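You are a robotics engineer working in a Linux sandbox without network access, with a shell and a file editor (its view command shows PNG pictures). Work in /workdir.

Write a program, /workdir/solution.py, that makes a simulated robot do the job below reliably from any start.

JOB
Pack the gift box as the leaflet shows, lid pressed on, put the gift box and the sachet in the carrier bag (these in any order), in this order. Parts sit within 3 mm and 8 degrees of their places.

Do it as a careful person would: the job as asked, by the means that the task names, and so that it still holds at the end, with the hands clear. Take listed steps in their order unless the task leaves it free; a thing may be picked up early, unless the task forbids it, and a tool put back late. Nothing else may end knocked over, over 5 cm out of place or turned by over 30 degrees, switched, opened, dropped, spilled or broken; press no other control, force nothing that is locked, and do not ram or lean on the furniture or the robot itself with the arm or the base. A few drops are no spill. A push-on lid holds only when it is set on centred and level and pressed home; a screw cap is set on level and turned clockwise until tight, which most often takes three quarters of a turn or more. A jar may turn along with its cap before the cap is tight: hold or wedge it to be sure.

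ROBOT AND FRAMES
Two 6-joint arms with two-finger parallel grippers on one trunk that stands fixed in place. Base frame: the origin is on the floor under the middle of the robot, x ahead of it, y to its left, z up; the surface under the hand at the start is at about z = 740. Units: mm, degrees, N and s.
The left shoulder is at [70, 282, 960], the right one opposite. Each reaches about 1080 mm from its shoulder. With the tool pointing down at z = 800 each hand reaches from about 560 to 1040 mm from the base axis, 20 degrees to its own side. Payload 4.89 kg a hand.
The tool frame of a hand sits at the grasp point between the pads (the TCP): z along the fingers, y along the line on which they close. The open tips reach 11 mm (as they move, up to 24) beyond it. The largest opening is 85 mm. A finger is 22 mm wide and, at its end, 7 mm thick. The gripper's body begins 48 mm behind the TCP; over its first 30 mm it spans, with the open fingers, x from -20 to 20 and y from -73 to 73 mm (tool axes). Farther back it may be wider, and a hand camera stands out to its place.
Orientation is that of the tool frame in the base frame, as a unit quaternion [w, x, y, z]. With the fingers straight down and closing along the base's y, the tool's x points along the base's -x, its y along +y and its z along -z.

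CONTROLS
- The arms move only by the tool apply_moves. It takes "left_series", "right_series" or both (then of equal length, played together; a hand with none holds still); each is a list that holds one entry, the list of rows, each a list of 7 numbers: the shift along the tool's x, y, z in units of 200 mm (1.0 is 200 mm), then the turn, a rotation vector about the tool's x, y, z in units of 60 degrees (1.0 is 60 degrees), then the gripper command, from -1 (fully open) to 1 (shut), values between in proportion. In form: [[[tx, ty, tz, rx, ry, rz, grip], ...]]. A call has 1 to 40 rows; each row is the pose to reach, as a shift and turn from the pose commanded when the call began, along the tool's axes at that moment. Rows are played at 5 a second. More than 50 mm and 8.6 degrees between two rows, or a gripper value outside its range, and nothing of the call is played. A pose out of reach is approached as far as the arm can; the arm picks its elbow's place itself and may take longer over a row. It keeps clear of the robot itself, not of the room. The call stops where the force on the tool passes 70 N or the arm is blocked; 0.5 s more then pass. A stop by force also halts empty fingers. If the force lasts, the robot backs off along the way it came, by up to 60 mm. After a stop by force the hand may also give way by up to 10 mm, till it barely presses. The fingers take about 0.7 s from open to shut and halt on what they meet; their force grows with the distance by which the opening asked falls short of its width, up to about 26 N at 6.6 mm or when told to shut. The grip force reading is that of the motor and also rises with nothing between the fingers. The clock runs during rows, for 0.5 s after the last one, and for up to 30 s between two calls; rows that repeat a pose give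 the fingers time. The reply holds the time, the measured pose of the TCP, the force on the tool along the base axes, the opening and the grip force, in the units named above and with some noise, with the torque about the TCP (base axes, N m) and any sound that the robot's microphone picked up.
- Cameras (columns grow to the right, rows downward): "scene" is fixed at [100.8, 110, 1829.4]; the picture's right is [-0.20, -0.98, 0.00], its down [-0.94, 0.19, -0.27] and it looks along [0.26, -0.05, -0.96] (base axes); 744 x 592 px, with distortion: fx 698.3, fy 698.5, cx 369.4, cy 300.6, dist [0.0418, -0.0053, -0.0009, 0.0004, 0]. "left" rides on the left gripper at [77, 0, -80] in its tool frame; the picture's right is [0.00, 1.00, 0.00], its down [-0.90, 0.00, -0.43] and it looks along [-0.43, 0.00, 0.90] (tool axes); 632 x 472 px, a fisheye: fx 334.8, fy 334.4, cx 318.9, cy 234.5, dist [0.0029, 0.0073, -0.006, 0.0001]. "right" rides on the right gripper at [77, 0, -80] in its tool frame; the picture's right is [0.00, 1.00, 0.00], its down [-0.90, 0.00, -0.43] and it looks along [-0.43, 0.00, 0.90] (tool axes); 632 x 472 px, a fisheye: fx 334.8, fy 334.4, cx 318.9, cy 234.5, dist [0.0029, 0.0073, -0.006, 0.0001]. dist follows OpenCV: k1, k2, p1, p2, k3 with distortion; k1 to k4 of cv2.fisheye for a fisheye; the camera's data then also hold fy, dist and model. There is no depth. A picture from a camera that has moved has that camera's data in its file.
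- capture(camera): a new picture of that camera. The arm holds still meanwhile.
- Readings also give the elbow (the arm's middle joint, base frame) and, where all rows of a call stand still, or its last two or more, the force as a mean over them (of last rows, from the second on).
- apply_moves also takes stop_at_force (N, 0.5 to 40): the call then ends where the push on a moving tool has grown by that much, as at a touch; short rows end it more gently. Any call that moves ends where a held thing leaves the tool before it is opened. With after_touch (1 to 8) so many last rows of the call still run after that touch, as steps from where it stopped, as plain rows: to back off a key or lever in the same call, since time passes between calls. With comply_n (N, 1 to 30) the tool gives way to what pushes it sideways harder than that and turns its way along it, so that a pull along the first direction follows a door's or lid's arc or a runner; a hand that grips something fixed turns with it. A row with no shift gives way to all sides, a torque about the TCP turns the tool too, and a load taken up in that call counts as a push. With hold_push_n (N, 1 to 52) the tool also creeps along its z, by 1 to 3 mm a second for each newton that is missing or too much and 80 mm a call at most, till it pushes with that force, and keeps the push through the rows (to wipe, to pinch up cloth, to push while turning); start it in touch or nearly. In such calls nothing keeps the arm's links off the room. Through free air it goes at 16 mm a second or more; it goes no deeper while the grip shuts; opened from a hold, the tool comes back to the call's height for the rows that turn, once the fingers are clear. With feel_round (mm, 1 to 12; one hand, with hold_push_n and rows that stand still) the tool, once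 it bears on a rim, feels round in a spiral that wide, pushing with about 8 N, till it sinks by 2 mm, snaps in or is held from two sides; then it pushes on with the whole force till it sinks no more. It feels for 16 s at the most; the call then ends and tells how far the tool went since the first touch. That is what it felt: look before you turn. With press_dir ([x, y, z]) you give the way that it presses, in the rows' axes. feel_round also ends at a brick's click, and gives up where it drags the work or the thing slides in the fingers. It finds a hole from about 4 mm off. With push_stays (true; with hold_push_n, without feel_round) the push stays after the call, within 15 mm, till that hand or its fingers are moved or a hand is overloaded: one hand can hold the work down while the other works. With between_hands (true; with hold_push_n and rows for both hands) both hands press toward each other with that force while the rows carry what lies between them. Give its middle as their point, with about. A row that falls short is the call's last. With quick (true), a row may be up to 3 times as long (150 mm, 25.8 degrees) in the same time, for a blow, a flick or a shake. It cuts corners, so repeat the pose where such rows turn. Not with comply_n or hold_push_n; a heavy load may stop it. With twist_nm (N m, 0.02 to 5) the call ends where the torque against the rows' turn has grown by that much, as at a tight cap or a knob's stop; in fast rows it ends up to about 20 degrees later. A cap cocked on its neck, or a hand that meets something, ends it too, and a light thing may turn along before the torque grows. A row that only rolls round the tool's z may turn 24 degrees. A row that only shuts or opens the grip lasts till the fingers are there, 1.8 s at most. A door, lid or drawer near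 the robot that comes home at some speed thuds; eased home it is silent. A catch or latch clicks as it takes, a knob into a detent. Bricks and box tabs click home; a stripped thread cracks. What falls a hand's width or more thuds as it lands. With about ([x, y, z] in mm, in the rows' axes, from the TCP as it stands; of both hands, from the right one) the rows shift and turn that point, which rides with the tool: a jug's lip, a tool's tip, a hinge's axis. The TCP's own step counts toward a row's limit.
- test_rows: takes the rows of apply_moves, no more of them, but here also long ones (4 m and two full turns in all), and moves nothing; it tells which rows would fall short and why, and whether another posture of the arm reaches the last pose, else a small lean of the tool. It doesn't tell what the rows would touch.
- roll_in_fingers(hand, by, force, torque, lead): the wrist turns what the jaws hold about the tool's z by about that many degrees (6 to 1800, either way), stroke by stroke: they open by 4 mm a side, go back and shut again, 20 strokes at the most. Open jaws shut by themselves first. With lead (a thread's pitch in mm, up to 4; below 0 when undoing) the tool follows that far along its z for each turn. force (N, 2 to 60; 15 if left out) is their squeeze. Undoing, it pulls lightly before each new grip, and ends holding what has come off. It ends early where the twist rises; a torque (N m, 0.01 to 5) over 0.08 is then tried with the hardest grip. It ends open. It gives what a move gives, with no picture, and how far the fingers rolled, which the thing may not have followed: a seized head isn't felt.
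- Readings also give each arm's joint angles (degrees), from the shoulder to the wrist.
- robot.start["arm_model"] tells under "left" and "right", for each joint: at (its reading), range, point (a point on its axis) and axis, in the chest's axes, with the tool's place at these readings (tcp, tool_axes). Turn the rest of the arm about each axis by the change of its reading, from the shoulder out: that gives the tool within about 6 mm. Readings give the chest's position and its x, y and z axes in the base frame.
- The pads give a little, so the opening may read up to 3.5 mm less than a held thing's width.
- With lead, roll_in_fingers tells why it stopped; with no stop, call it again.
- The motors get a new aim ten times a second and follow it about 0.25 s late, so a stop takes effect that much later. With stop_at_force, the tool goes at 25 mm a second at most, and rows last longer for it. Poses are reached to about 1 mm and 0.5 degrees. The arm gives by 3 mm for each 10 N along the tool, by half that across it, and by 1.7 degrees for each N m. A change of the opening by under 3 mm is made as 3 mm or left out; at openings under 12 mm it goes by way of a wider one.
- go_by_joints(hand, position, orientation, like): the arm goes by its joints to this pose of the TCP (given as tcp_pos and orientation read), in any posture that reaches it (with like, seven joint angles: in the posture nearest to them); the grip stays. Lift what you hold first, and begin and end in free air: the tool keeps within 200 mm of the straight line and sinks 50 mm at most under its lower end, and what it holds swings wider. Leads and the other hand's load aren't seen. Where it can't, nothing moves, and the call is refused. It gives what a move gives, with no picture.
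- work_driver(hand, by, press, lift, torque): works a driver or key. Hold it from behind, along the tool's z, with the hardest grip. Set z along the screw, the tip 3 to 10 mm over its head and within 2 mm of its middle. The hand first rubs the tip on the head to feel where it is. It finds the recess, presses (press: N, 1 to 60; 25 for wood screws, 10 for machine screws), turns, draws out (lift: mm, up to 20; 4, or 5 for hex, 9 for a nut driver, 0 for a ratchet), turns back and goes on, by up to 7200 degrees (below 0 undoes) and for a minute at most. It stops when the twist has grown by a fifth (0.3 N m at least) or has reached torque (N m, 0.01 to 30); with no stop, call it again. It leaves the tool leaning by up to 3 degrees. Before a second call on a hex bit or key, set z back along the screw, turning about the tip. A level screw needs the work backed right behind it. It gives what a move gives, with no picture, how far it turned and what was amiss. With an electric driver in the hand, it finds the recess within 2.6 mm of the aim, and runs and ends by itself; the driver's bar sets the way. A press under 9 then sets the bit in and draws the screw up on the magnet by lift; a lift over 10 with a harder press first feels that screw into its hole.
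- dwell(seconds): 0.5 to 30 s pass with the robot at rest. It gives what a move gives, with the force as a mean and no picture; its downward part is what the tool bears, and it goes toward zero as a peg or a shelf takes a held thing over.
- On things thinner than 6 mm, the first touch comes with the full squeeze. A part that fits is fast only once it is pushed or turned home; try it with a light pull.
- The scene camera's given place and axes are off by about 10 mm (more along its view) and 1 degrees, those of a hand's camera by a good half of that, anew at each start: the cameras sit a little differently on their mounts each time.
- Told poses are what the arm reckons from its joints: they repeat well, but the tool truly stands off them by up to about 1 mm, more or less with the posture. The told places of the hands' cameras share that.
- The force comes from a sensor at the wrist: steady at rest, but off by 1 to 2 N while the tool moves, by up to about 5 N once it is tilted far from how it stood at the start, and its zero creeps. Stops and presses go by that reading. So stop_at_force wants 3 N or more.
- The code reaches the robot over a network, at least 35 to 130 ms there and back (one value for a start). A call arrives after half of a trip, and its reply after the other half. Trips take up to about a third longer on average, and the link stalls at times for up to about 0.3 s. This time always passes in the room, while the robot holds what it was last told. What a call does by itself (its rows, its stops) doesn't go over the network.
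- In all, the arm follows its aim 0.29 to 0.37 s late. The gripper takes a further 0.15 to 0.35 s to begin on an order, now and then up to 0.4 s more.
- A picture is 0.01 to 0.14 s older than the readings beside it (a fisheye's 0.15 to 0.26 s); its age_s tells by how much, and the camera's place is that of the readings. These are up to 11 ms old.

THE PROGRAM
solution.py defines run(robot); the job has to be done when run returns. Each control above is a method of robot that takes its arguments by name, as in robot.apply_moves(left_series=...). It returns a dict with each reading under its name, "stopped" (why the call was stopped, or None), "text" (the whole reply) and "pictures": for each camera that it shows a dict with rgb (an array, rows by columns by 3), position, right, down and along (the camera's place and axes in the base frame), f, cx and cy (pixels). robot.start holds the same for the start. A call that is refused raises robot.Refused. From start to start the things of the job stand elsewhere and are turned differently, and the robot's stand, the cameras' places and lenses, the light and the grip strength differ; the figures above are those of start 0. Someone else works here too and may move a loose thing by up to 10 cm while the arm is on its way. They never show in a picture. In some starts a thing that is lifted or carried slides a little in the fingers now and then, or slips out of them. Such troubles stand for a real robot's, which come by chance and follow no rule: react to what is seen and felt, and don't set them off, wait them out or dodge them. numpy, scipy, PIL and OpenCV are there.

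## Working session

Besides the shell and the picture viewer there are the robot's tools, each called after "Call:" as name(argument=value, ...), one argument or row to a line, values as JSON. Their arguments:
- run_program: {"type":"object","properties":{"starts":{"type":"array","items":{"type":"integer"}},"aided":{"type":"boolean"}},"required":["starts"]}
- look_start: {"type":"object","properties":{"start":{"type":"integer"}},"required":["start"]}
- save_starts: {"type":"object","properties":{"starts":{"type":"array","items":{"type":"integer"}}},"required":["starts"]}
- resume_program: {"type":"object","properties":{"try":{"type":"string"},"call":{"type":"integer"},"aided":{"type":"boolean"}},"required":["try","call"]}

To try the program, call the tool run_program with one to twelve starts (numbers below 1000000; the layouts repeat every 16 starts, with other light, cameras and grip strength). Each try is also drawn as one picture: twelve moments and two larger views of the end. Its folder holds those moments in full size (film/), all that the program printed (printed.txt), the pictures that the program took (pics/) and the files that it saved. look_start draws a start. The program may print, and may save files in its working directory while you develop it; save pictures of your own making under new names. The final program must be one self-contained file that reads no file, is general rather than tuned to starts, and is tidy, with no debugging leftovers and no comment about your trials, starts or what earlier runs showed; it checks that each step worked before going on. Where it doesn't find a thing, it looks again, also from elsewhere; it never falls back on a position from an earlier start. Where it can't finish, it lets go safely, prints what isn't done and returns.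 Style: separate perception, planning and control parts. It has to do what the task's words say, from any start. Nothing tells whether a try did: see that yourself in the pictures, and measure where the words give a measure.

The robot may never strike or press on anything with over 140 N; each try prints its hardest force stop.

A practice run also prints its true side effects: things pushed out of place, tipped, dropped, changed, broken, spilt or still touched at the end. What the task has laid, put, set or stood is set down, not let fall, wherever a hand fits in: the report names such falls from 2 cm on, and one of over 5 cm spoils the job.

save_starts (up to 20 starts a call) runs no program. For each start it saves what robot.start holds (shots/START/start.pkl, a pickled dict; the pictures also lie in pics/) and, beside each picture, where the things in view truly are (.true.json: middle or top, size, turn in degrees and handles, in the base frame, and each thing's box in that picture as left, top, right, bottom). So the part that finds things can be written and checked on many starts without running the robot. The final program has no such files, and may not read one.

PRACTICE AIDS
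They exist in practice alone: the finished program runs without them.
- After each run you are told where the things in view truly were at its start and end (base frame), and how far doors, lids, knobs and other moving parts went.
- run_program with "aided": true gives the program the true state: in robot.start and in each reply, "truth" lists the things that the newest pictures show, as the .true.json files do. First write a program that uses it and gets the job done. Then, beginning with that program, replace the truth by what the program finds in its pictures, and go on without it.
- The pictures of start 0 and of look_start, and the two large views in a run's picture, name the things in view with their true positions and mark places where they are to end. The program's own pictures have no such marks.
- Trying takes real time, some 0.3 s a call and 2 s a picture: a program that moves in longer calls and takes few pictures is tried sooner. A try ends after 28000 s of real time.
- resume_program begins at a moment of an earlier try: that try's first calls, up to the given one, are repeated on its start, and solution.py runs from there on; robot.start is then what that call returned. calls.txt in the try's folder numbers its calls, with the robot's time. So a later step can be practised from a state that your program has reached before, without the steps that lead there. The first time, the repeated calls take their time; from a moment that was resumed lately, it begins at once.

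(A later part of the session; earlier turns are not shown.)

View /tmp/a.png

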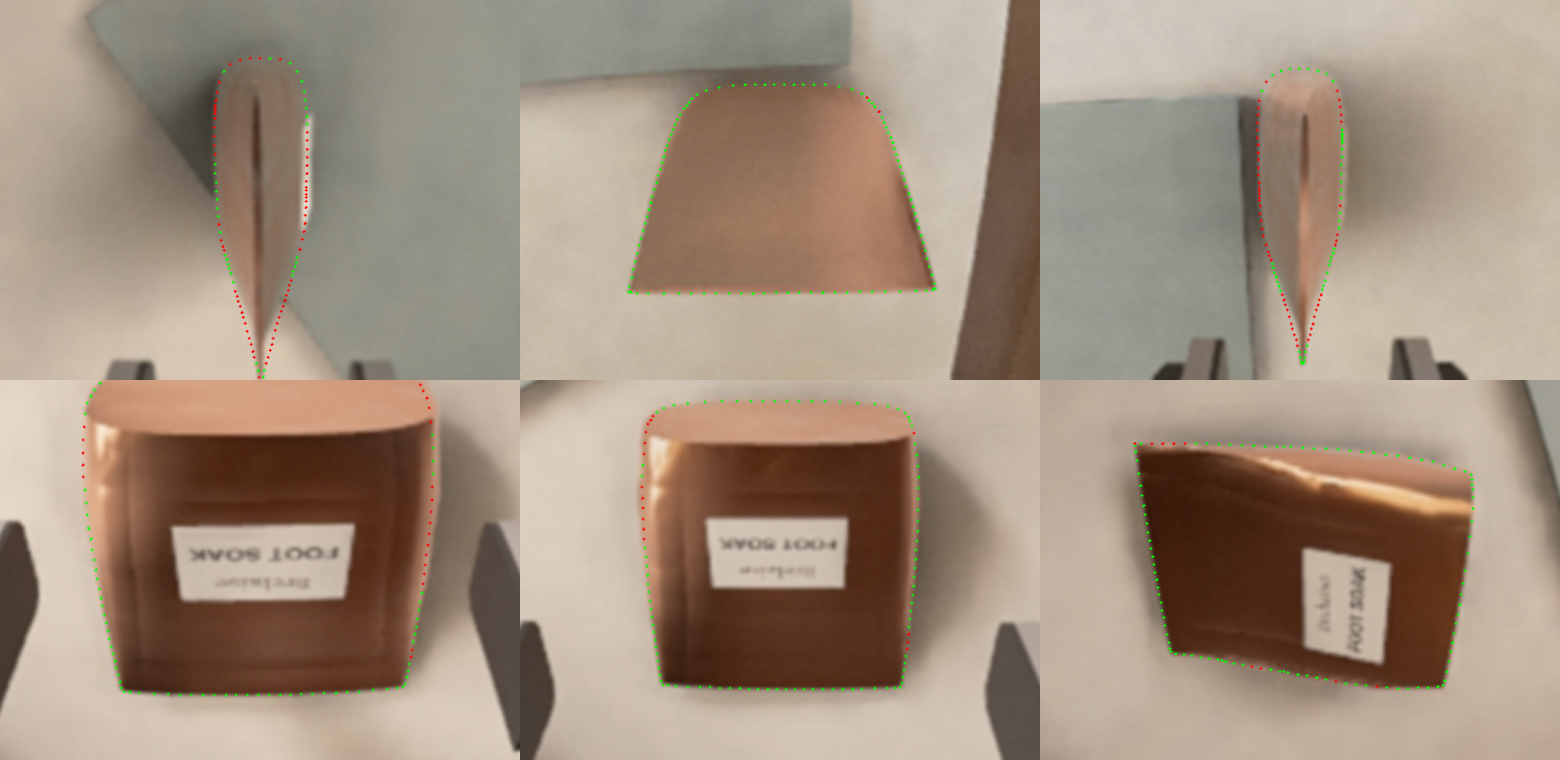

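```bash
cd /workdir && wc -l dev/p*.py dev/dbg.py && cat dev/p0*.py dev/p1*.py
```

```text
  175 dev/p0_head.py
  279 dev/p1_models.py
  229 dev/p2_view.py
  154 dev/p3_search.py
  148 dev/p4_world.py
  301 dev/p5_plan.py
  298 dev/p6_control.py
  322 dev/p7_job.py
   39 dev/dbg.py
 1945 total
"""Packs the gift box as its leaflet shows and puts the box and the sachet into the carrier bag.

The file has five parts: geometry, models of the things, perception, planning, control, and the
job that strings them together. Units are mm, degrees and N; a pose is a 4 x 4 matrix.
"""
import collections
import contextlib
import functools
import itertools
from dataclasses import dataclass, field

import cv2
import numpy as np
from scipy import ndimage
from scipy.spatial import ConvexHull
from scipy.spatial.transform import Rotation


class Trouble(Exception):
    """A step did not work out; the job looks again and tries once more."""


class NoWay(Trouble):
    """The hand has no free way to a pose."""


# ======================================================================================
# Geometry
# ======================================================================================

X, Y, Z = np.eye(3)


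def unit(v):
    v = np.asarray(v, float)
    return v / (np.linalg.norm(v, axis=-1, keepdims=True) + 1e-12)


def pose(p=(0, 0, 0), R=np.eye(3)):
    T = np.eye(4)
    T[:3, :3], T[:3, 3] = R, p
    return T


def shift(x=0.0, y=0.0, z=0.0):
    return pose((x, y, z))


def turn(axis, degrees):
    """A pure rotation about an axis through the origin."""
    return pose(R=cv2.Rodrigues(unit(axis) * np.radians(degrees))[0])


def twist(v):
    """The pose for three shifts and a rotation vector."""
    return pose(v[:3], cv2.Rodrigues(np.radians(np.asarray(v[3:6], float)))[0])


def rotation_vector(R):
    return Rotation.from_matrix(R[:3, :3]).as_rotvec(degrees=True)


def inverse(T):
    return pose(-T[:3, :3].T @ T[:3, 3], T[:3, :3].T)


def carry(T, points):
    return np.asarray(points, float) @ T[:3, :3].T + T[:3, 3]


def angle(a, b):
    return float(np.degrees(np.arccos(np.clip(unit(a) @ unit(b), -1, 1))))


def wrap(degrees, period=360):
    return (degrees + period / 2) % period - period / 2


def heading(v):
    return float(np.degrees(np.arctan2(v[1], v[0])))


def apart(A, B):
    """Distance and angle between two poses."""
    return (float(np.linalg.norm(A[:3, 3] - B[:3, 3])),
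            float(np.linalg.norm(rotation_vector(A[:3, :3].T @ B[:3, :3]))))


def raising(up):
    """The shortest turn that points the given direction upward."""
    return turn(np.cross(up, Z) + 1e-9 * X, angle(up, Z))


def levelled(T):
    return pose(T[:3, 3], raising(T[:3, 2])[:3, :3] @ T[:3, :3])


def tool_down(p, yaw=0.0, pitch=0.0):
    """A tool pose with the fingers down; at yaw 0 the camera is on the robot's side."""
    return pose(p) @ turn(Z, yaw) @ turn(Y, 180 + pitch)


def lean_and_yaw(T):
    """A tool's orientation as its lean from straight down (a rotation vector) and its yaw."""
    lean = unit(np.cross(-Z, T[:3, 2])) * angle(-Z, T[:3, 2])
    return lean, heading(-(twist([0, 0, 0, *-lean]) @ T)[:3, 0])


def orientation_path(start, end, spin=None):
    """Orientations between two tool poses as a function of 0..1, and the degrees on the way.

    Of the two ways round the vertical, the one nearer to spin is taken.
    """
    (lean0, yaw0), (lean1, yaw1) = lean_and_yaw(start), lean_and_yaw(end)
    yawing = (spin or 0) + wrap(yaw1 - yaw0 - (spin or 0))

    def between(s):
        return (twist([0, 0, 0, *(lean0 + s * (lean1 - lean0))]) @ tool_down((0, 0, 0), yaw0 + s * yawing))[:3, :3]

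    return between, abs(yawing) + np.linalg.norm(lean1 - lean0)


@dataclass
class Block:
    """An oriented cuboid, or a cylinder about its z: it hides things and is in a hand's way."""
    T: np.ndarray
    half: np.ndarray
    round: bool = False

    def moved(self, T):
        return Block(T @ self.T, self.half, self.round)

    def distance(self, points):
        """Signed distance of points from the block."""
        q = np.abs((points - self.T[:3, 3]) @ self.T[:3, :3])
        if self.round:
            q = np.stack([np.hypot(q[..., 0], q[..., 1]), q[..., 2]], -1) - self.half[1:]
        else:
            q = q - self.half
        return np.linalg.norm(np.maximum(q, 0), axis=-1) + np.minimum(q.max(axis=-1), 0)

    def entry(self, eye, ways, margin):
        """After how many of its lengths each way from the eye meets the block, or infinity."""
        origin = (eye - self.T[:3, 3]) @ self.T[:3, :3]
        ways = ways @ self.T[:3, :3] + 1e-9
        a, b = (-self.half - margin - origin) / ways, (self.half + margin - origin) / ways
        enter, leave = np.minimum(a, b), np.maximum(a, b)
        if self.round:
            square = ways[..., 0] ** 2 + ways[..., 1] ** 2
            nearest = -(ways[..., :2] @ origin[:2]) / square
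            chord = nearest ** 2 + ((self.half[0] + margin) ** 2 - origin[:2] @ origin[:2]) / square
            chord = np.sqrt(np.maximum(chord, 0))[..., None]
            enter[..., :2], leave[..., :2] = nearest[..., None] - chord, nearest[..., None] + chord
        enter, leave = enter.max(axis=-1), leave.min(axis=-1)
        return np.where((enter < leave) & (leave > 0), enter, np.inf)

    def skin(self, step):
        """Points all over the surface."""
        axes = [np.linspace(-h, h, int(np.ceil(2 * h / step)) + 1) for h in self.half]
        grid = np.stack(np.meshgrid(*axes), -1).reshape(-1, 3)
        grid = grid[np.isclose(np.abs(grid), self.half).any(axis=1)]
        if self.round:
            grid[:, :2] /= np.maximum(1, np.linalg.norm(grid[:, :2], axis=1) / self.half[0])[:, None]
        return carry(self.T, grid)


def rod(a, b, radius):
    """A cylinder between two points."""
    return Block(pose((a + b) / 2) @ inverse(raising(b - a)), np.array([radius, radius, np.linalg.norm(b - a) / 2]), True)


def block(low, high):
    low, high = np.asarray(low, float), np.asarray(high, float)
    return Block(pose((low + high) / 2), np.abs(high - low) / 2)


# ======================================================================================
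# Models: the gripper and the things of the job
# ======================================================================================

CAMERA_MOUNT = shift(76.9, 0, -79.85) @ turn(Y, -25.46) @ turn(Z, 90)
WIDEST = 85.0


def tip_reach(opening):
    """How far the finger tips stand beyond the TCP; they swing forward as they shut."""
    return float(np.sqrt(57.5 ** 2 - (opening / 2 - 5.7) ** 2) - 33.0)


def bar(a, b, half_x, half_thickness):
    """A link of the finger mechanism between two points given as (y, z)."""
    a, b = np.array([0, *a], float), np.array([0, *b], float)
    along = unit(b - a)
    frame = pose((a + b) / 2, np.column_stack([X, np.cross(along, X), along]))
    return Block(frame, np.array([half_x, half_thickness, np.linalg.norm(b - a) / 2 + half_thickness]))


def finger_blocks(opening):
    """The two fingers and their links in the tool frame, the pads first."""
    y, tip = opening / 2, tip_reach(opening)
    inner, outer = (y + 7.5, tip - 44.5), (y + 25.5, tip - 51.0)
    knuckle = (62.0 - max(0.0, 44.0 - opening) * 0.14, -66.0 - opening * 0.25)
    parts = [block((-11, y, tip - 38), (11, y + 7.5, tip)),
             block((-7, y + 7.5, tip - 38), (7, y + 14, tip - 11)),
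             bar(inner, outer, 13.5, 6.5), bar(inner, (13.2, -77.5), 19.5, 6.5), bar(outer, knuckle, 13.5, 6.5),
             bar(knuckle, (30.6, -83.5), 13.5, 6.5)]
    return [side for part in parts for side in (part, part.moved(turn(Z, 180)))]


PALM = [block((-30, -38, -92), (30, 38, -64)), block((-40, -40, -190), (40, 40, -92))]
CAMERA_HOUSING = [Block(CAMERA_MOUNT @ shift(z=-16), np.full(3, 18.0)), block((40, -12, -135), (85, 12, -105))]

# Colour keys: weights on white-balanced RGB that are higher on a thing than around it.
GOLD_KEY = np.array([0.6, 0.4, -1.0])
PINK_KEY = np.array([1.0, -1.0, 0.0])
COPPER_KEY = np.array([1.0, -0.5, -1.0])
GREEN_KEY = np.array([-0.4, 1.0, -0.6])
WHITE_KEY = np.array([0.0, 0.0, 0.6])
DARK_KEY = np.array([-0.2, -0.2, -0.2])
NO_KEY = np.zeros(3)

COLOURS = ["gold", "pink", "green", "brown", "copper", "white", "dark", "mat"]
OUTLINE, CORNER, MARK = 0, 1, 2


class Shape:
    """A rigid thing: sample points on its edges and coloured faces, and the room it takes.

    An OUTLINE edge shows only against the background, a CORNER also between two faces in view,
    and a MARK wherever its face is in view. rests lists the directions of the thing that may
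    point up, each with the turn about the vertical after which the thing looks the same (0 if round).
    """

    def __init__(self, size, rests):
        self.size, self.rests = np.array(size, float), rests
        self.symmetries = [turn(Z, yaw) for yaw in range(0, 360, rests[0][1] or 15)]
        self.solids = [block(-self.size / 2, self.size / 2)]
        self.blinds = []
        self.edges, self.paints, self.corners = np.zeros((0, 19)), np.zeros((0, 7)), np.zeros((0, 3))

    def line(self, a, b, face1, face2, kind, key=NO_KEY, out=None, step=2.5):
        a, b = np.asarray(a, float), np.asarray(b, float)
        count = max(1, int(np.linalg.norm(b - a) / step))
        out = unit(np.add(face1, face2)) if out is None else out
        rows = [[*(a + (b - a) * (k + 0.5) / count), *unit(b - a), *face1, *face2, *out, *key, kind]
                for k in range(count)]
        self.edges = np.vstack([self.edges, rows])

    def loop(self, ring, key=NO_KEY, step=2.5):
        """A closed line on a level face; the key is higher inside."""
        for a, b, side in sides_of(ring):
            self.line(a, b, Z, Z, MARK, key, side, step)

    def loft(self, rings, keys, step=2.5, creases=True):
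        """A convex body through level rings, from the foot up; one key for each band."""
        rings = np.array(rings, float)
        self.corners = np.vstack([self.corners, *rings])
        after = np.roll(rings, -1, axis=1)
        sides = unit(np.cross(after[1:] - rings[:-1], rings[1:] - after[:-1]))
        bands = [np.tile(-Z, (rings.shape[1], 1)), *sides, np.tile(Z, (rings.shape[1], 1))]
        for level, ring in enumerate(rings):
            key = keys[min(level, len(keys) - 1)]
            for k, point in enumerate(ring):
                edges = [(after[level, k], bands[level][k], bands[level + 1][k])]
                if level < len(sides):
                    edges.append((rings[level + 1, k], sides[level, k - 1], sides[level, k]))
                for end, face1, face2 in edges:
                    kind = CORNER if creases and face1 @ face2 < 0.5 else OUTLINE
                    self.line(point, end, face1, face2, kind, key, step=step)

    def paint(self, points, normals, colour):
        """Sample points that show the given colour."""
        points = np.asarray(points, float)
        rows = [points, np.broadcast_to(normals, points.shape), np.full((len(points), 1), COLOURS.index(colour))]
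        self.paints = np.vstack([self.paints, np.hstack(rows)])

    def paint_cuboid(self, colour, step):
        inner = np.maximum(self.size / 2 - 2.5, 0)
        for axis, sign in itertools.product(range(3), (-1, 1)):
            spans = [np.unique(np.linspace(-h, h, int(2 * h / step) + 3)) for h in inner]
            spans[axis] = [sign * self.size[axis] / 2]
            self.paint(list(itertools.product(*spans)), sign * np.eye(3)[axis], colour)

    def lowest(self, T):
        return float(carry(T, self.corners)[:, 2].min())

    def resting(self, up, yaw, place):
        """The pose of the thing on a level place, with one of its directions pointing up."""
        T = turn(Z, yaw) @ raising(up)
        return pose(place) @ shift(z=-self.lowest(T)) @ T


def rectangle(length, width, z, x=0.0):
    return np.array([[x + a * length / 2, b * width / 2, z] for a, b in ((1, 1), (-1, 1), (-1, -1), (1, -1))])


def circle(radius, z, x=0.0, count=40):
    t = np.arange(count) * 2 * np.pi / count
    return np.column_stack([x + radius * np.cos(t), radius * np.sin(t), np.full(count, z)])


def sides_of(ring):
    """Start, end and outward normal of each side of a level polygon."""
    return [(a, b, unit(np.cross(b - a, Z))) for a, b in zip(ring, np.roll(ring, -1, axis=0))]


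def cuboid_shape(size, key, colour, rests, step, rounding=0.0, creases=True):
    shape = Shape(size, rests)
    length, width, height = shape.size - rounding
    shape.loft([rectangle(length, width, z) for z in (-height / 2, height / 2)], [key], step, creases)
    shape.paint_cuboid(colour, 4 * step)
    return shape


def pot_shape(colour, key):
    """A round pot with a gold cap that bears a disc of the pot's colour."""
    shape = Shape((34, 34, 40), [(Z, 0), (X, 360), (-Z, 0)])
    shape.solids[0].round = True
    cap_foot = 7.2
    shape.loft([circle(15.6, -19.8), circle(17, -18.4), circle(16.95, cap_foot), circle(16.8, 18.6),
                circle(15.6, 19.8)], [key, key, NO_KEY, NO_KEY], 1.5)
    shape.loop(circle(11.55, 20))
    for a, b, side in sides_of(circle(17, cap_foot)):
        shape.line(a, b, side, side, MARK, out=Z)
    for z in (-16, -9, -2, 3, 10.5, 16):
        shape.paint(circle(17, z, count=12), circle(1, 0, count=12), "gold" if z > cap_foot else colour)
    shape.paint(np.vstack([circle(8, 20, count=10), circle(3.5, 20, count=4)]), Z, colour)
    shape.paint(circle(14.3, 20, count=16), Z, "gold")
    shape.paint(np.vstack([circle(13, -20, count=12), circle(6, -20, count=6)]), -Z, colour)
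    return shape


INSERT_SIZE = (175.6, 43.6, 24.0)
WELLS_X = (-65.85, -23.8, 18.3)
POCKET_X, SLOT_X = 54.0, 77.0
INSERT_TOP = 19.0


def add_holes(shape, z):
    for ring in [circle(17.8, z, x) for x in WELLS_X] + [rectangle(17.6, 33.6, z, POCKET_X)]:
        shape.loop(ring)
    shape.loop(rectangle(3.6, 35.6, z, SLOT_X), DARK_KEY / 2)


def insert_shape():
    shape = cuboid_shape(INSERT_SIZE, DARK_KEY, "dark", [(Z, 360), (Y, 360)], 3.0)
    add_holes(shape, INSERT_SIZE[2] / 2)
    return shape


def box_shape(packed=()):
    """The open box, a white neck on a gold foot, with the named parts in their places."""
    shape = Shape((190, 58, 18), [(Z, 360 if packed else 180)])
    shape.corners = shape.solids[0].skin(1e3)
    for length, width, sign in [(183.4, 51.4, 1)] + [(177.2, 45.0, -1)] * (not packed):
        for a, b, side in sides_of(rectangle(length, width, 9)):
            shape.line(a, b, Z, sign * side, OUTLINE, WHITE_KEY, step=3.0)
    for ring, key in ((rectangle(183.4, 51.4, 1), WHITE_KEY), (rectangle(189.8, 57.6, -8.5), GOLD_KEY)):
        for a, b, side in sides_of(ring):
            shape.line(a, b, side, side, MARK, key, -Z, step=5.0)
    along = np.linspace(-85, 85, 15)
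    shape.paint([(x, y, 9) for x in along for y in (-24.2, 24.2)], Z, "white")
    shape.paint([(x, y, 9) for x in (-90.2, 90.2) for y in (-15, -5, 5, 15)], Z, "white")
    if not packed:
        shape.paint([(0.85 * x, y, -5) for x in along for y in (-8, 8)], Z, "gold")
        return shape
    for a, b, side in sides_of(rectangle(*INSERT_SIZE[:2], INSERT_TOP)):
        shape.line(a, b, Z, side, CORNER, DARK_KEY)
    add_holes(shape, INSERT_TOP)
    shape.blinds = [SHAPES[name].solids[0].moved(PLACES[name]) for name in packed]
    shape.solids += shape.blinds
    shape.blinds[0] = shape.blinds[0].moved(shift(z=-1.5))
    top = np.array([(x, y, INSERT_TOP) for x in np.linspace(-84, 84, 25) for y in (-18, -6, 6, 18)])
    for name, solid in zip(packed[1:], shape.blinds[1:]):
        top = top[solid.distance(top) > 3]
        for row in SHAPES[name].paints[SHAPES[name].paints[:, 5] > 0.9]:
            shape.paint(carry(PLACES[name] @ shift(z=1.5), [row[:3]]), Z, COLOURS[int(row[6])])
    shape.paint(top, Z, "dark")
    return shape


def sachet_shape():
    """A stand-up pouch: a rounded foot that tapers to a flat seam."""
    shape = Shape((82, 34, 95), [(Z, 180), (unit((0, 1, -0.16)), 360)])
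    t = (np.arange(28) + 0.5) * 2 * np.pi / 28
    section = np.column_stack([np.sign(f(t)) * np.abs(f(t)) ** 0.55 for f in (np.cos, np.sin)])
    profile = [(-47.5, 35, 15.8), (-35, 37.4, 16.9), (-18, 38.8, 15.8), (5, 39.9, 11), (28, 40.6, 5.6), (47.5, 41, 1)]
    rings = [np.column_stack([section * (a, b), np.full(len(t), z)]) for z, a, b in profile]
    shape.loft(rings, [COPPER_KEY], 3.0, creases=False)
    for lower, upper in zip(rings, rings[1:]):
        middle = ((lower + upper) / 2)[::2]
        shape.paint(middle, unit(middle * (0.2, 1, 0)) + 0.15 * Z, "copper")
    shape.paint(rings[0][::2] * (0.7, 0.6, 1), -Z, "copper")
    shape.solids = [block((-39, -17, -47.5), (39, 17, 5)), block((-41, -9, 5), (41, 9, 47.5))]
    return shape


BAG_RIM, HANDLE_TOP = 62.5, 171.5


def bag_shape():
    """The open carrier bag, with an upright handle on each long wall."""
    shape = Shape((238, 133, 2 * BAG_RIM), [(Z, 180)])
    shape.loft([rectangle(237, 130, -BAG_RIM), rectangle(238, 133.3, BAG_RIM)], [GOLD_KEY], 5.0, creases=False)
    for z in (-30, 10, 50):
        for a, b, _ in sides_of(rectangle(228, 123, z)):
            shape.paint(np.linspace(a, b, 7)[1:], Z, "gold")
    shape.solids += [block((-55, y - 6, BAG_RIM), (55, y + 6, HANDLE_TOP)) for y in (-66, 66)]
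    return shape


def mat_shape():
    shape = Shape((520, 260, 6), [(Z, 180)])
    shape.corners = shape.solids[0].skin(1e3)
    shape.loop(rectangle(520, 260, 3), DARK_KEY, 10.0)
    shape.paint([(x, y, 3) for x in np.linspace(-250, 250, 15) for y in np.linspace(-120, 120, 7)], Z, "mat")
    return shape


def leaflet_shape():
    """The white board with the leaflet, leaning back before a dark wall; its y runs up the page."""
    shape = Shape((420, 301, 4), [(turn(X, -60)[:3, 2], 360)])
    shape.corners = shape.solids[0].skin(1e3)
    shape.solids = [block((-210, -152, -20), (210, 152, 2))]
    shape.loop(rectangle(420, 301, 0), -DARK_KEY, 8.0)
    return shape


SHAPES = {
    "insert": insert_shape(),
    "face cream": pot_shape("white", NO_KEY),
    "clay mask": pot_shape("green", GREEN_KEY),
    "night cream": pot_shape("brown", DARK_KEY),
    "soap": cuboid_shape((16, 32, 40), PINK_KEY, "pink", [(Z, 180), (X, 180), (Y, 180)], 1.5, rounding=0.6),
    "tag": cuboid_shape((34, 2, 40), WHITE_KEY, "white", [(Z, 180), (Y, 180)], 1.2, creases=False),
    "lid": cuboid_shape((190, 58, 41), GOLD_KEY, "gold", [(Z, 180), (Y, 180)], 3.5, rounding=0.2),
    "box": box_shape(),
    "shut box": cuboid_shape((190, 58, 51), GOLD_KEY, "gold", [(Z, 180), (Y, 180)], 3.5, rounding=0.2),
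    "sachet": sachet_shape(),
    "bag": bag_shape(),
    "mat": mat_shape(),
    "leaflet": leaflet_shape(),
}

# What the leaflet shows: the parts in their order, each with its place in the box.
PLACES = {
    "insert": shift(z=7),
    "face cream": shift(WELLS_X[0], 0, 15),
    "clay mask": shift(WELLS_X[1], 0, 15),
    "night cream": shift(WELLS_X[2], 0, 15),
    "soap": shift(POCKET_X, 0, 15),
    "tag": shift(SLOT_X, 0, 15) @ turn(Z, 90),
    "lid": shift(z=21.5),
}
```

```bash
cd /workdir && cat dev/p2*.py dev/p3*.py
```

```text
# ======================================================================================
# Perception
# ======================================================================================

@dataclass
class Camera:
    """What is learnt about a hand's camera: where it truly sits, and its colour cast."""
    correction: np.ndarray = field(default_factory=lambda: np.eye(4))
    gain: np.ndarray = field(default_factory=lambda: np.ones(3))
    margin: float = 8.0


class View:
    """One picture of a hand's fisheye camera, with the hand and what it holds."""

    def __init__(self, picture, camera, opening):
        self.camera = camera
        self.raw = cv2.GaussianBlur(np.asarray(picture["rgb"], np.float32), (0, 0), 0.7)
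        axes = np.column_stack([picture["right"], picture["down"], picture["along"]])
        self.told = pose(picture["position"], Rotation.from_matrix(axes).as_matrix())
        self.tool = self.told @ inverse(CAMERA_MOUNT)
        self.focal = np.array([picture["f"], picture.get("fy", picture["f"])])
        self.centre = np.array([picture["cx"], picture["cy"]])
        self.lens = np.array(picture["dist"][:4])
        self.hand = [part.moved(self.tool) for part in finger_blocks(opening)[:10] + PALM[:1]]
        self.load = []

    @property
    def T(self):
        return self.told @ self.camera.correction

    def _bend(self, t2):
        k = self.lens
        return 1 + t2 * (k[0] + t2 * (k[1] + t2 * (k[2] + t2 * k[3])))

    def pixels(self, points):
        T = self.T
        q = (points - T[:3, 3]) @ T[:3, :3]
        r = np.hypot(q[..., 0], q[..., 1]) + 1e-9
        t = np.arctan2(r, q[..., 2])
        return q[..., :2] * (t * self._bend(np.minimum(t, 1.3) ** 2) / r)[..., None] * self.focal + self.centre

    def rays(self, pixels):
        m = (np.asarray(pixels, float) - self.centre) / self.focal
        d = np.linalg.norm(m, axis=-1) + 1e-9
        t = d
        for _ in range(4):
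            t = d / self._bend(t * t)
        return np.concatenate([m * (np.sin(t) / d)[..., None], np.cos(t)[..., None]], -1) @ self.T[:3, :3].T

    def slopes(self, points):
        """Pixels of points and their change for each mm along the base axes (n x 2 x 3)."""
        uv = self.pixels(points[:, None] + np.vstack([np.zeros(3), 0.01 * np.eye(3)]))
        return uv[:, 0], (uv[:, 1:] - uv[:, :1]).transpose(0, 2, 1) / 0.01

    def framed(self, uv, border=3):
        height, width = self.raw.shape[:2]
        inside = ((uv > border) & (uv < (width - 1 - border, height - 1 - border))).all(axis=-1)
        return inside & (np.linalg.norm((uv - self.centre) / self.focal, axis=-1) < 1.04)

    def shows(self, points, blocks=()):
        """Which points are in the picture and hidden neither by the hand nor by the blocks."""
        return self.framed(self.pixels(points)) & (self.free_way(points - self.T[:3, 3], blocks) >= 1)

    def free_way(self, ways, blocks):
        """After how many of its lengths each way from the camera meets the hand or a block."""
        eye = self.T[:3, 3]
        return np.min([part.entry(eye, ways, self.camera.margin) for part in self.hand + self.load]
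                      + [part.entry(eye, ways, 1.0) for part in blocks], axis=0)


def sample(image, uv):
    """Bilinear look-up at pixel places given as rows x columns x 2."""
    uv = uv.astype(np.float32)
    return cv2.remap(image, uv[..., 0], uv[..., 1], cv2.INTER_LINEAR, borderMode=cv2.BORDER_REPLICATE)


# ---- Fitting a shape's edges to pictures ---------------------------------------------

@dataclass
class Edges:
    """Model points in view, and how far along their normals the picture's edges lie from them."""
    index: np.ndarray
    points: np.ndarray
    gradient: np.ndarray
    offset: np.ndarray
    weight: np.ndarray
    expected: np.ndarray


def find_edges(view, shape, T, reach, blocks=()):
    at, direction, face1, face2, out, key = np.split(shape.edges[:, :18], 6, axis=1)
    to_eye = unit(carry(inverse(T), view.T[:3, 3]) - at)
    facing1, facing2 = (to_eye * face1).sum(1), (to_eye * face2).sum(1)
    outline = (facing1 > 0) != (facing2 > 0)
    marked = (shape.edges[:, 18] == MARK) & (facing1 > 0.2)
    crease = (shape.edges[:, 18] == CORNER) & (np.minimum(facing1, facing2) > 0.15)
    index = np.flatnonzero(outline | marked | crease)
    index = index[view.shows(carry(T, at[index]), [*blocks, *(blind.moved(T) for blind in shape.blinds)])]
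    if not len(index):
        return Edges(index, np.zeros((0, 3)), np.zeros((0, 3)), *np.zeros((3, 0)))
    points = carry(T, at[index])
    uv, slopes = view.slopes(points)
    along = unit(np.einsum("nij,nj->ni", slopes, direction[index] @ T[:3, :3].T))
    normal = along[:, ::-1] * (1, -1)
    outward = np.einsum("nij,nj->ni", slopes, out[index] @ T[:3, :3].T)
    normal *= np.where((normal * outward).sum(1) < 0, -1, 1)[:, None]

    steps = np.arange(-np.ceil(reach) - 3, np.ceil(reach) + 3.5)
    line = uv[:, None] + steps[:, None] * normal[:, None]
    profile = sum(sample(view.raw, line + side * along[:, None]) for side in (-1.2, 0, 1.2)) / 3 * view.camera.gain
    strength = np.linalg.norm(profile[:, 2:] - profile[:, :-2], axis=2)
    key = key[index] * ~crease[index, None]
    fall = np.einsum("nsc,nc->ns", profile[:, :-4] - profile[:, 4:], key)
    gate = np.where(key.any(axis=1)[:, None], np.clip(fall / 8, 0, 1), 1)
    before, here, after = strength[:, :-2], strength[:, 1:-1], strength[:, 2:]
    quality = np.where((here >= before) & (here > after), gate * here / (here + 12), 0)
    best = np.argmax(quality * np.exp(-0.5 * (steps[2:-2] / reach) ** 2), axis=1)
    rows = np.arange(len(index))
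    a, b, c = before[rows, best], here[rows, best], after[rows, best]
    offset = steps[2:-2][best] + np.clip(0.5 * (a - c) / (a - 2 * b + c - 1e-6), -0.5, 0.5)
    expected = np.where(crease[index], 0.3, 1.0)
    weight = expected * np.clip((quality[rows, best] - 0.2) / 0.35, 0, 1)
    return Edges(index, points, np.einsum("ni,nij->nj", normal, slopes), offset, weight, expected)


def pose_slopes(edges, about):
    """How the edges' offsets change with a shift and a turn about a point, in base axes."""
    return np.hstack([edges.gradient, np.radians(np.cross(edges.points - about, edges.gradient))])


def robust_weights(edges, left_over, reach):
    return edges.weight / (1 + (left_over / max(0.5, 0.3 * reach)) ** 2) ** 2 / EDGE_NOISE ** 2


def nudged(T, step):
    return pose(T[:3, 3] + step[:3], twist(step)[:3, :3] @ T[:3, :3])


def pose_error(T, guess):
    return np.concatenate([T[:3, 3] - guess[:3, 3], rotation_vector(T[:3, :3] @ guess[:3, :3].T)])


EDGE_NOISE = 1.5


@dataclass
class Fit:
    T: np.ndarray
    support: float
    count: int


def fit_shape(views, shape, guess, slack, reaches=(6, 4, 2.5, 1.5), blocks=(), axes=np.eye(3), start=None):
    """The pose near the guess that lays the shape's edges on those of the pictures.

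    slack gives the guess's uncertainty: shifts along and turns about the given axes.
    """
    frame = np.kron(np.eye(2), axes)
    prior = frame @ np.diag(1 / np.square(slack)) @ frame.T
    T = (guess if start is None else start).copy()
    for reach in reaches:
        found = [find_edges(view, shape, T, reach, blocks) for view in views]
        edges = Edges(*(np.concatenate([getattr(e, name) for e in found]) for name in Edges.__annotations__))
        slopes, error, step = pose_slopes(edges, T[:3, 3]), pose_error(T, guess), np.zeros(6)
        for width in (2 * reach, reach, reach):
            weighted = slopes.T * robust_weights(edges, edges.offset - slopes @ step, width)
            normal = weighted @ slopes + prior
            step = np.linalg.solve(normal, weighted @ edges.offset - prior @ error)
        T = nudged(T, step)
    hits = sum(agreeing(e, e.offset - pose_slopes(e, T[:3, 3]) @ step, 0.5 * (len(views) > 1)) for e in found)
    return Fit(T, hits / (edges.expected.sum() + 3), len(edges.index))


def agreeing(edges, left_over, play=0.0):
    """How many edges of one view lie where they should, when the view may be off by some play."""
    if play:
        weighted = edges.gradient.T * robust_weights(edges, left_over, 5)
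        normal = weighted @ edges.gradient + np.eye(3) / play ** 2
        left_over = left_over - edges.gradient @ np.linalg.solve(normal, weighted @ left_over)
    return float((edges.weight * np.exp(-0.5 * (left_over / 0.9) ** 2)).sum())


def adjust(camera, views, things):
    """Refines a camera's place together with the poses of some level things, given as (shape, pose).

    Returns the things' poses and the support of the view that fits worst.
    """
    poses = [T for _, T in things]
    size = 6 + 6 * len(things)
    prior = np.diag(1 / np.square([5, 5, 12, 0.6, 0.6, 0.6] + [30, 30, 0.3, 0.1, 0.1, 10] * len(things)))
    for reach in (14, 10, 7, 5, 3, 2, 1.5, 1.5):
        rows = []
        for view, (k, (shape, _)) in itertools.product(views, enumerate(things)):
            edges = find_edges(view, shape, poses[k], reach)
            slopes = np.zeros((len(edges.index), size))
            slopes[:, :6] = -pose_slopes(edges, view.T[:3, 3]) @ np.kron(np.eye(2), view.T[:3, :3])
            slopes[:, 6 + 6 * k:12 + 6 * k] = pose_slopes(edges, poses[k][:3, 3])
            rows.append((edges, slopes))
        error = np.concatenate([pose_error(camera.correction, np.eye(4))]
                               + [pose_error(T, guess) for T, (_, guess) in zip(poses, things)])
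        step = np.zeros(size)
        for width in (2 * reach, reach, reach):
            normal, right = prior.copy(), -prior @ error
            for edges, slopes in rows:
                weighted = slopes.T * robust_weights(edges, edges.offset - slopes @ step, width)
                normal, right = normal + weighted @ slopes, right + weighted @ edges.offset
            step = np.linalg.solve(normal, right)
        camera.correction = camera.correction @ twist(step[:6])
        poses = [nudged(T, step[6 + 6 * k:12 + 6 * k]) for k, T in enumerate(poses)]
    hits = [(agreeing(edges, edges.offset - slopes @ step, 0.5), edges.expected.sum()) for edges, slopes in rows]
    hits = np.reshape(hits, (len(views), -1, 2)).sum(axis=1)
    return poses, min((hit / expected for hit, expected in hits if expected > 100), default=0.0)


def calibrate(camera, views, things):
    """Finds where a camera truly sits on its hand; returns the things' refined poses, or None."""
    starts = itertools.product((0, -7, 7), (0, -7, 7), (0, -13, 13, -26, 26))
    results = []
    for offset in sorted(starts, key=lambda offset: np.linalg.norm(np.divide(offset, (1, 1, 3)))):
        camera.correction = shift(*offset)
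        results.append((*adjust(camera, views, things), camera.correction))
        if results[-1][1] > 0.72:
            break
    poses, support, correction = max(results, key=lambda result: result[1])
    LOG("calibration starts", len(results), "support %.2f" % support)
    camera.correction = correction if support > 0.55 else np.eye(4)
    return poses if support > 0.55 else None


# ---- Searching for a shape by its colours --------------------------------------------

TABLE_TOP = 740.0
MAT_GREY = 150.0


def ramp(values, zero, one):
    return np.clip((values - zero) / (one - zero), 0, 1)


def tints(rgb):
    """Redness, yellowness, rosiness (which warm or cool light leaves alone) and brightness."""
    r, g, b = np.moveaxis(np.log(rgb / MAT_GREY + 0.02), -1, 0)
    return r - g, g - b, r - g - 0.7 * (g - b), np.maximum(np.maximum(r, g), b)


def colour_shares(rgb, gain):
    """How well a camera's colours match each of COLOURS, from 0 to 1."""
    red, yellow, rose, light = tints(rgb * gain)
    glare = ramp(rgb[..., 1], 205, 230)
    plain = ramp(np.abs(yellow), 0.3, 0.18) * ramp(rose, 0.2, 0.13) * ramp(rose, -0.08, -0.03)
    reddish = ramp(yellow, -0.01, 0.05) * ramp(yellow, 0.75, 0.5)
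    golden = np.maximum(ramp(yellow, 0.12, 0.3) * ramp(rose, 0.08, -0.02), ramp(yellow, 0.4, 0.65))
    shares = {
        "gold": np.maximum(golden * ramp(red, -0.1, -0.02) * ramp(light, -1.3, -0.9), glare / 2),
        "pink": ramp(rose, 0.12, 0.2) * ramp(yellow, 0.07, 0.0) * ramp(light, -0.6, -0.3),
        "green": ramp(red, -0.06, -0.14) * ramp(yellow, 0.06, 0.16),
        "brown": ramp(rose, 0.14, 0.26) * reddish * ramp(light, 0.25, 0.05) * ramp(light, -1.3, -0.9),
        "copper": ramp(rose, 0.08, 0.14) * reddish,
        "white": plain * np.maximum(ramp(rose, 0.015, 0.045) * ramp(light, -0.15, 0.15), glare),
        "dark": ramp(light, -0.4, -0.62) * ramp(yellow, 0.55, 0.35),
        "mat": plain * ramp(rose, 0.05, 0.02) * ramp(light, -0.9, -0.6) * (1 - glare),
    }
    return np.stack([shares[name] for name in COLOURS], -1)


def balance_colours(camera, views, area):
    """Sets the camera's gain so that the mat, the least rosy of the plain surfaces, is grey."""
    grid = np.stack(np.meshgrid(*(np.arange(low, high, 6) for low, high in area), [TABLE_TOP]), -1).reshape(-1, 3)
    rgb = np.vstack([sample(view.raw, view.pixels(grid)[None])[0][view.shows(grid)] for view in views])
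    camera.gain = MAT_GREY / np.median(rgb[rgb.min(axis=1) > 0.6 * rgb.max(axis=1)], axis=0)
    for _ in range(2):
        _, yellow, rose, light = tints(rgb * camera.gain)
        plain = (np.abs(yellow) < 0.15) & (np.abs(rose) < 0.12) & (light > -0.55) & (rgb.max(axis=1) < 235)
        camera.gain = MAT_GREY / np.median(rgb[plain & (rose <= np.percentile(rose[plain], 40))], axis=0)


class Evidence:
    """The colours that some views agree on, level by level over an area of the table."""

    def __init__(self, views, area, step, blocks):
        self.step, self.levels = step, {}
        self.grid = np.stack(np.meshgrid(*(np.arange(low, high, step) for low, high in area), indexing="ij"), -1)
        self.pictures = []
        for view in views:
            height, width = view.raw.shape[:2]
            coarse = np.stack(np.meshgrid(np.arange(0, width, 4), np.arange(0, height, 4)), -1) + 2.0
            depth = np.where(view.framed(coarse), view.free_way(view.rays(coarse), blocks), 0)
            shares = colour_shares(view.raw, view.camera.gain).astype(np.float32)
            self.pictures.append((view, shares, depth))

    def level(self, number):
        """For each colour, a map from -1/2 (not there) over 0 (not seen) to 1/2 (there)."""
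        if number not in self.levels:
            points = np.dstack([self.grid, np.full(self.grid.shape[:2], number * self.step)])
            total, count = 0.0, 0.3
            for view, shares, depth in self.pictures:
                uv = view.pixels(points)
                u, v = np.moveaxis(np.clip(np.rint(uv), 0, np.array(shares.shape[1::-1]) - 1).astype(int), -1, 0)
                seen = view.framed(uv) & (np.linalg.norm(points - view.T[:3, 3], axis=-1) < depth[v // 4, u // 4] + 3)
                total, count = total + (shares[v, u] - 0.5) * seen[..., None], count + seen[..., None]
            self.levels[number] = np.moveaxis(total / count, -1, 0).astype(np.float32, order="C")
        return self.levels[number]

    def match(self, points, weights, colour):
        """The mean evidence of a colour at points that are given from each place of the grid."""
        score = np.zeros(self.grid.shape[:2], np.float32)
        rows, columns = score.shape
        for (i, j, k), weight in zip(np.rint(points / self.step).astype(int), weights / weights.sum()):
            if abs(i) < rows and abs(j) < columns:
                source = self.level(k)[colour, max(i, 0):rows + min(i, 0), max(j, 0):columns + min(j, 0)]
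                score[max(-i, 0):rows + min(-i, 0), max(-j, 0):columns + min(-j, 0)] += np.float32(weight) * source
        return score

    def score(self, shape, T):
        """A map of how well a shape fits: all its colours are there, and one of them ends around it."""
        points, colours = carry(T, shape.paints[:, :3]), shape.paints[:, 6].astype(int)
        weights = 0.15 + shape.paints[:, 3:6] @ T[2, :3]
        corners, halo = carry(T, shape.corners), []
        for a, b, side in sides_of(corners[ConvexHull(corners[:, :2]).vertices] * (1, 1, 0)):
            halo += list(np.linspace(a, b, 2 * int(np.linalg.norm(b - a) / 9) + 3)[1::2] + 7 * side)
        halo = np.array(halo[::len(halo) // 24 + 1]) + np.percentile(points[weights > 0, 2], 70) * Z
        groups = [(weights > 0) & (colours == colour) for colour in set(colours[weights > 0])]
        inside = [self.match(points[group], weights[group], colours[group][0]) for group in groups]
        around = [self.match(halo, np.ones(len(halo)), colours[group][0]) for group in groups]
        return 0.35 * (np.min(inside, axis=0) + np.mean(inside, axis=0)) - 0.3 * np.min(around, axis=0)


def propose(evidence, shape, floor, yaws=None):
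    """Likely poses of a shape that rests at the given height: a few places, each with a few turns."""
    yaw_step = min(15.0, np.degrees(3 * evidence.step / shape.size.max()))
    for up, period in shape.rests:
        turns = np.arange(0, max(period, 1), yaw_step) if yaws is None else np.array(yaws)
        poses = [shape.resting(up, yaw, (0, 0, floor)) for yaw in turns]
        scores = np.array([evidence.score(shape, T) for T in poses])
        best = scores.max(axis=0)
        peaks = np.argwhere((best == ndimage.maximum_filter(best, 11)) & (best > 0.03))
        for peak in sorted(peaks, key=lambda peak: -best[tuple(peak)])[:4]:
            near = np.abs(evidence.grid - evidence.grid[tuple(peak)]).max(axis=-1) < 5.5 * evidence.step
            around, left = scores[:, near], np.ones(len(turns), bool)
            while left.any() and around[left].max() > 0.7 * around.max():
                k, place = np.unravel_index((around * left[:, None]).argmax(), around.shape)
                left &= np.abs(wrap(turns - turns[k], max(period, 1))) > 25
                yield shift(*evidence.grid[near][place]) @ poses[k]


def colour_match(views, shape, T, blocks=()):
    """How well the pictures show the shape's colours where they should be, from 0 to 1."""
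    points, normals = carry(T, shape.paints[:, :3]), shape.paints[:, 3:6] @ T[:3, :3].T
    colours = shape.paints[:, 6].astype(int)
    blocks = [*blocks, *(blind.moved(T) for blind in shape.blinds)]
    hits, counts = np.zeros((2, len(COLOURS)))
    for view in views:
        seen = view.shows(points, blocks) & ((unit(view.T[:3, 3] - points) * normals).sum(1) > 0.25)
        shares = colour_shares(sample(view.raw, view.pixels(points)[None])[0], view.camera.gain)
        np.add.at(hits, colours[seen], shares[seen, colours[seen]])
        np.add.at(counts, colours[seen], 1)
    shares = hits[counts > 2] / (counts[counts > 2] + 0.5)
    return float(np.exp(np.log(shares + 0.02).mean())) if len(shares) else 0.0


SURE_SUPPORT, SURE_COLOUR = 0.55, 0.35


def search(views, shape, area, floor, blocks=(), yaws=None, support=SURE_SUPPORT):
    """The best fit of a shape that rests somewhere in the area, or None if it is not in the pictures."""
    step = float(np.clip(shape.size.max() / 45, 3, 6))
    slack = [2 * step + views[0].camera.margin] * 3 + [np.clip(500 / shape.size.max(), 1, 12)] * 2 + [15]
    reaches = np.geomspace(0.6 * step ** 2 + views[0].camera.margin / 2, 2.5, 4)
    fits = []
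    for T in propose(Evidence(views, area, step, blocks), shape, floor, yaws):
        showing = [view for view in views if view.shows(carry(T, shape.corners), blocks).any()]
        if showing and all(part.distance(T[:3, 3]) > 0 for part in blocks):
            fits.append(fit_shape(showing, shape, T, slack, reaches, blocks))
    fits = sorted(fits, key=lambda fit: -fit.support * colour_match(views, shape, fit.T, blocks))[:3]
    fits = [fit_shape(views, shape, fit.T, slack, (4, 3, 2, 1.5, 1.5), blocks) for fit in fits]
    fits = [fit for fit in fits if convincing(fit, views, shape, blocks, support)]
    return max(fits, key=lambda fit: fit.support, default=None)


def convincing(fit, views, shape, blocks, support=SURE_SUPPORT):
    return fit.support > support and colour_match(views, shape, fit.T, blocks) > SURE_COLOUR
```

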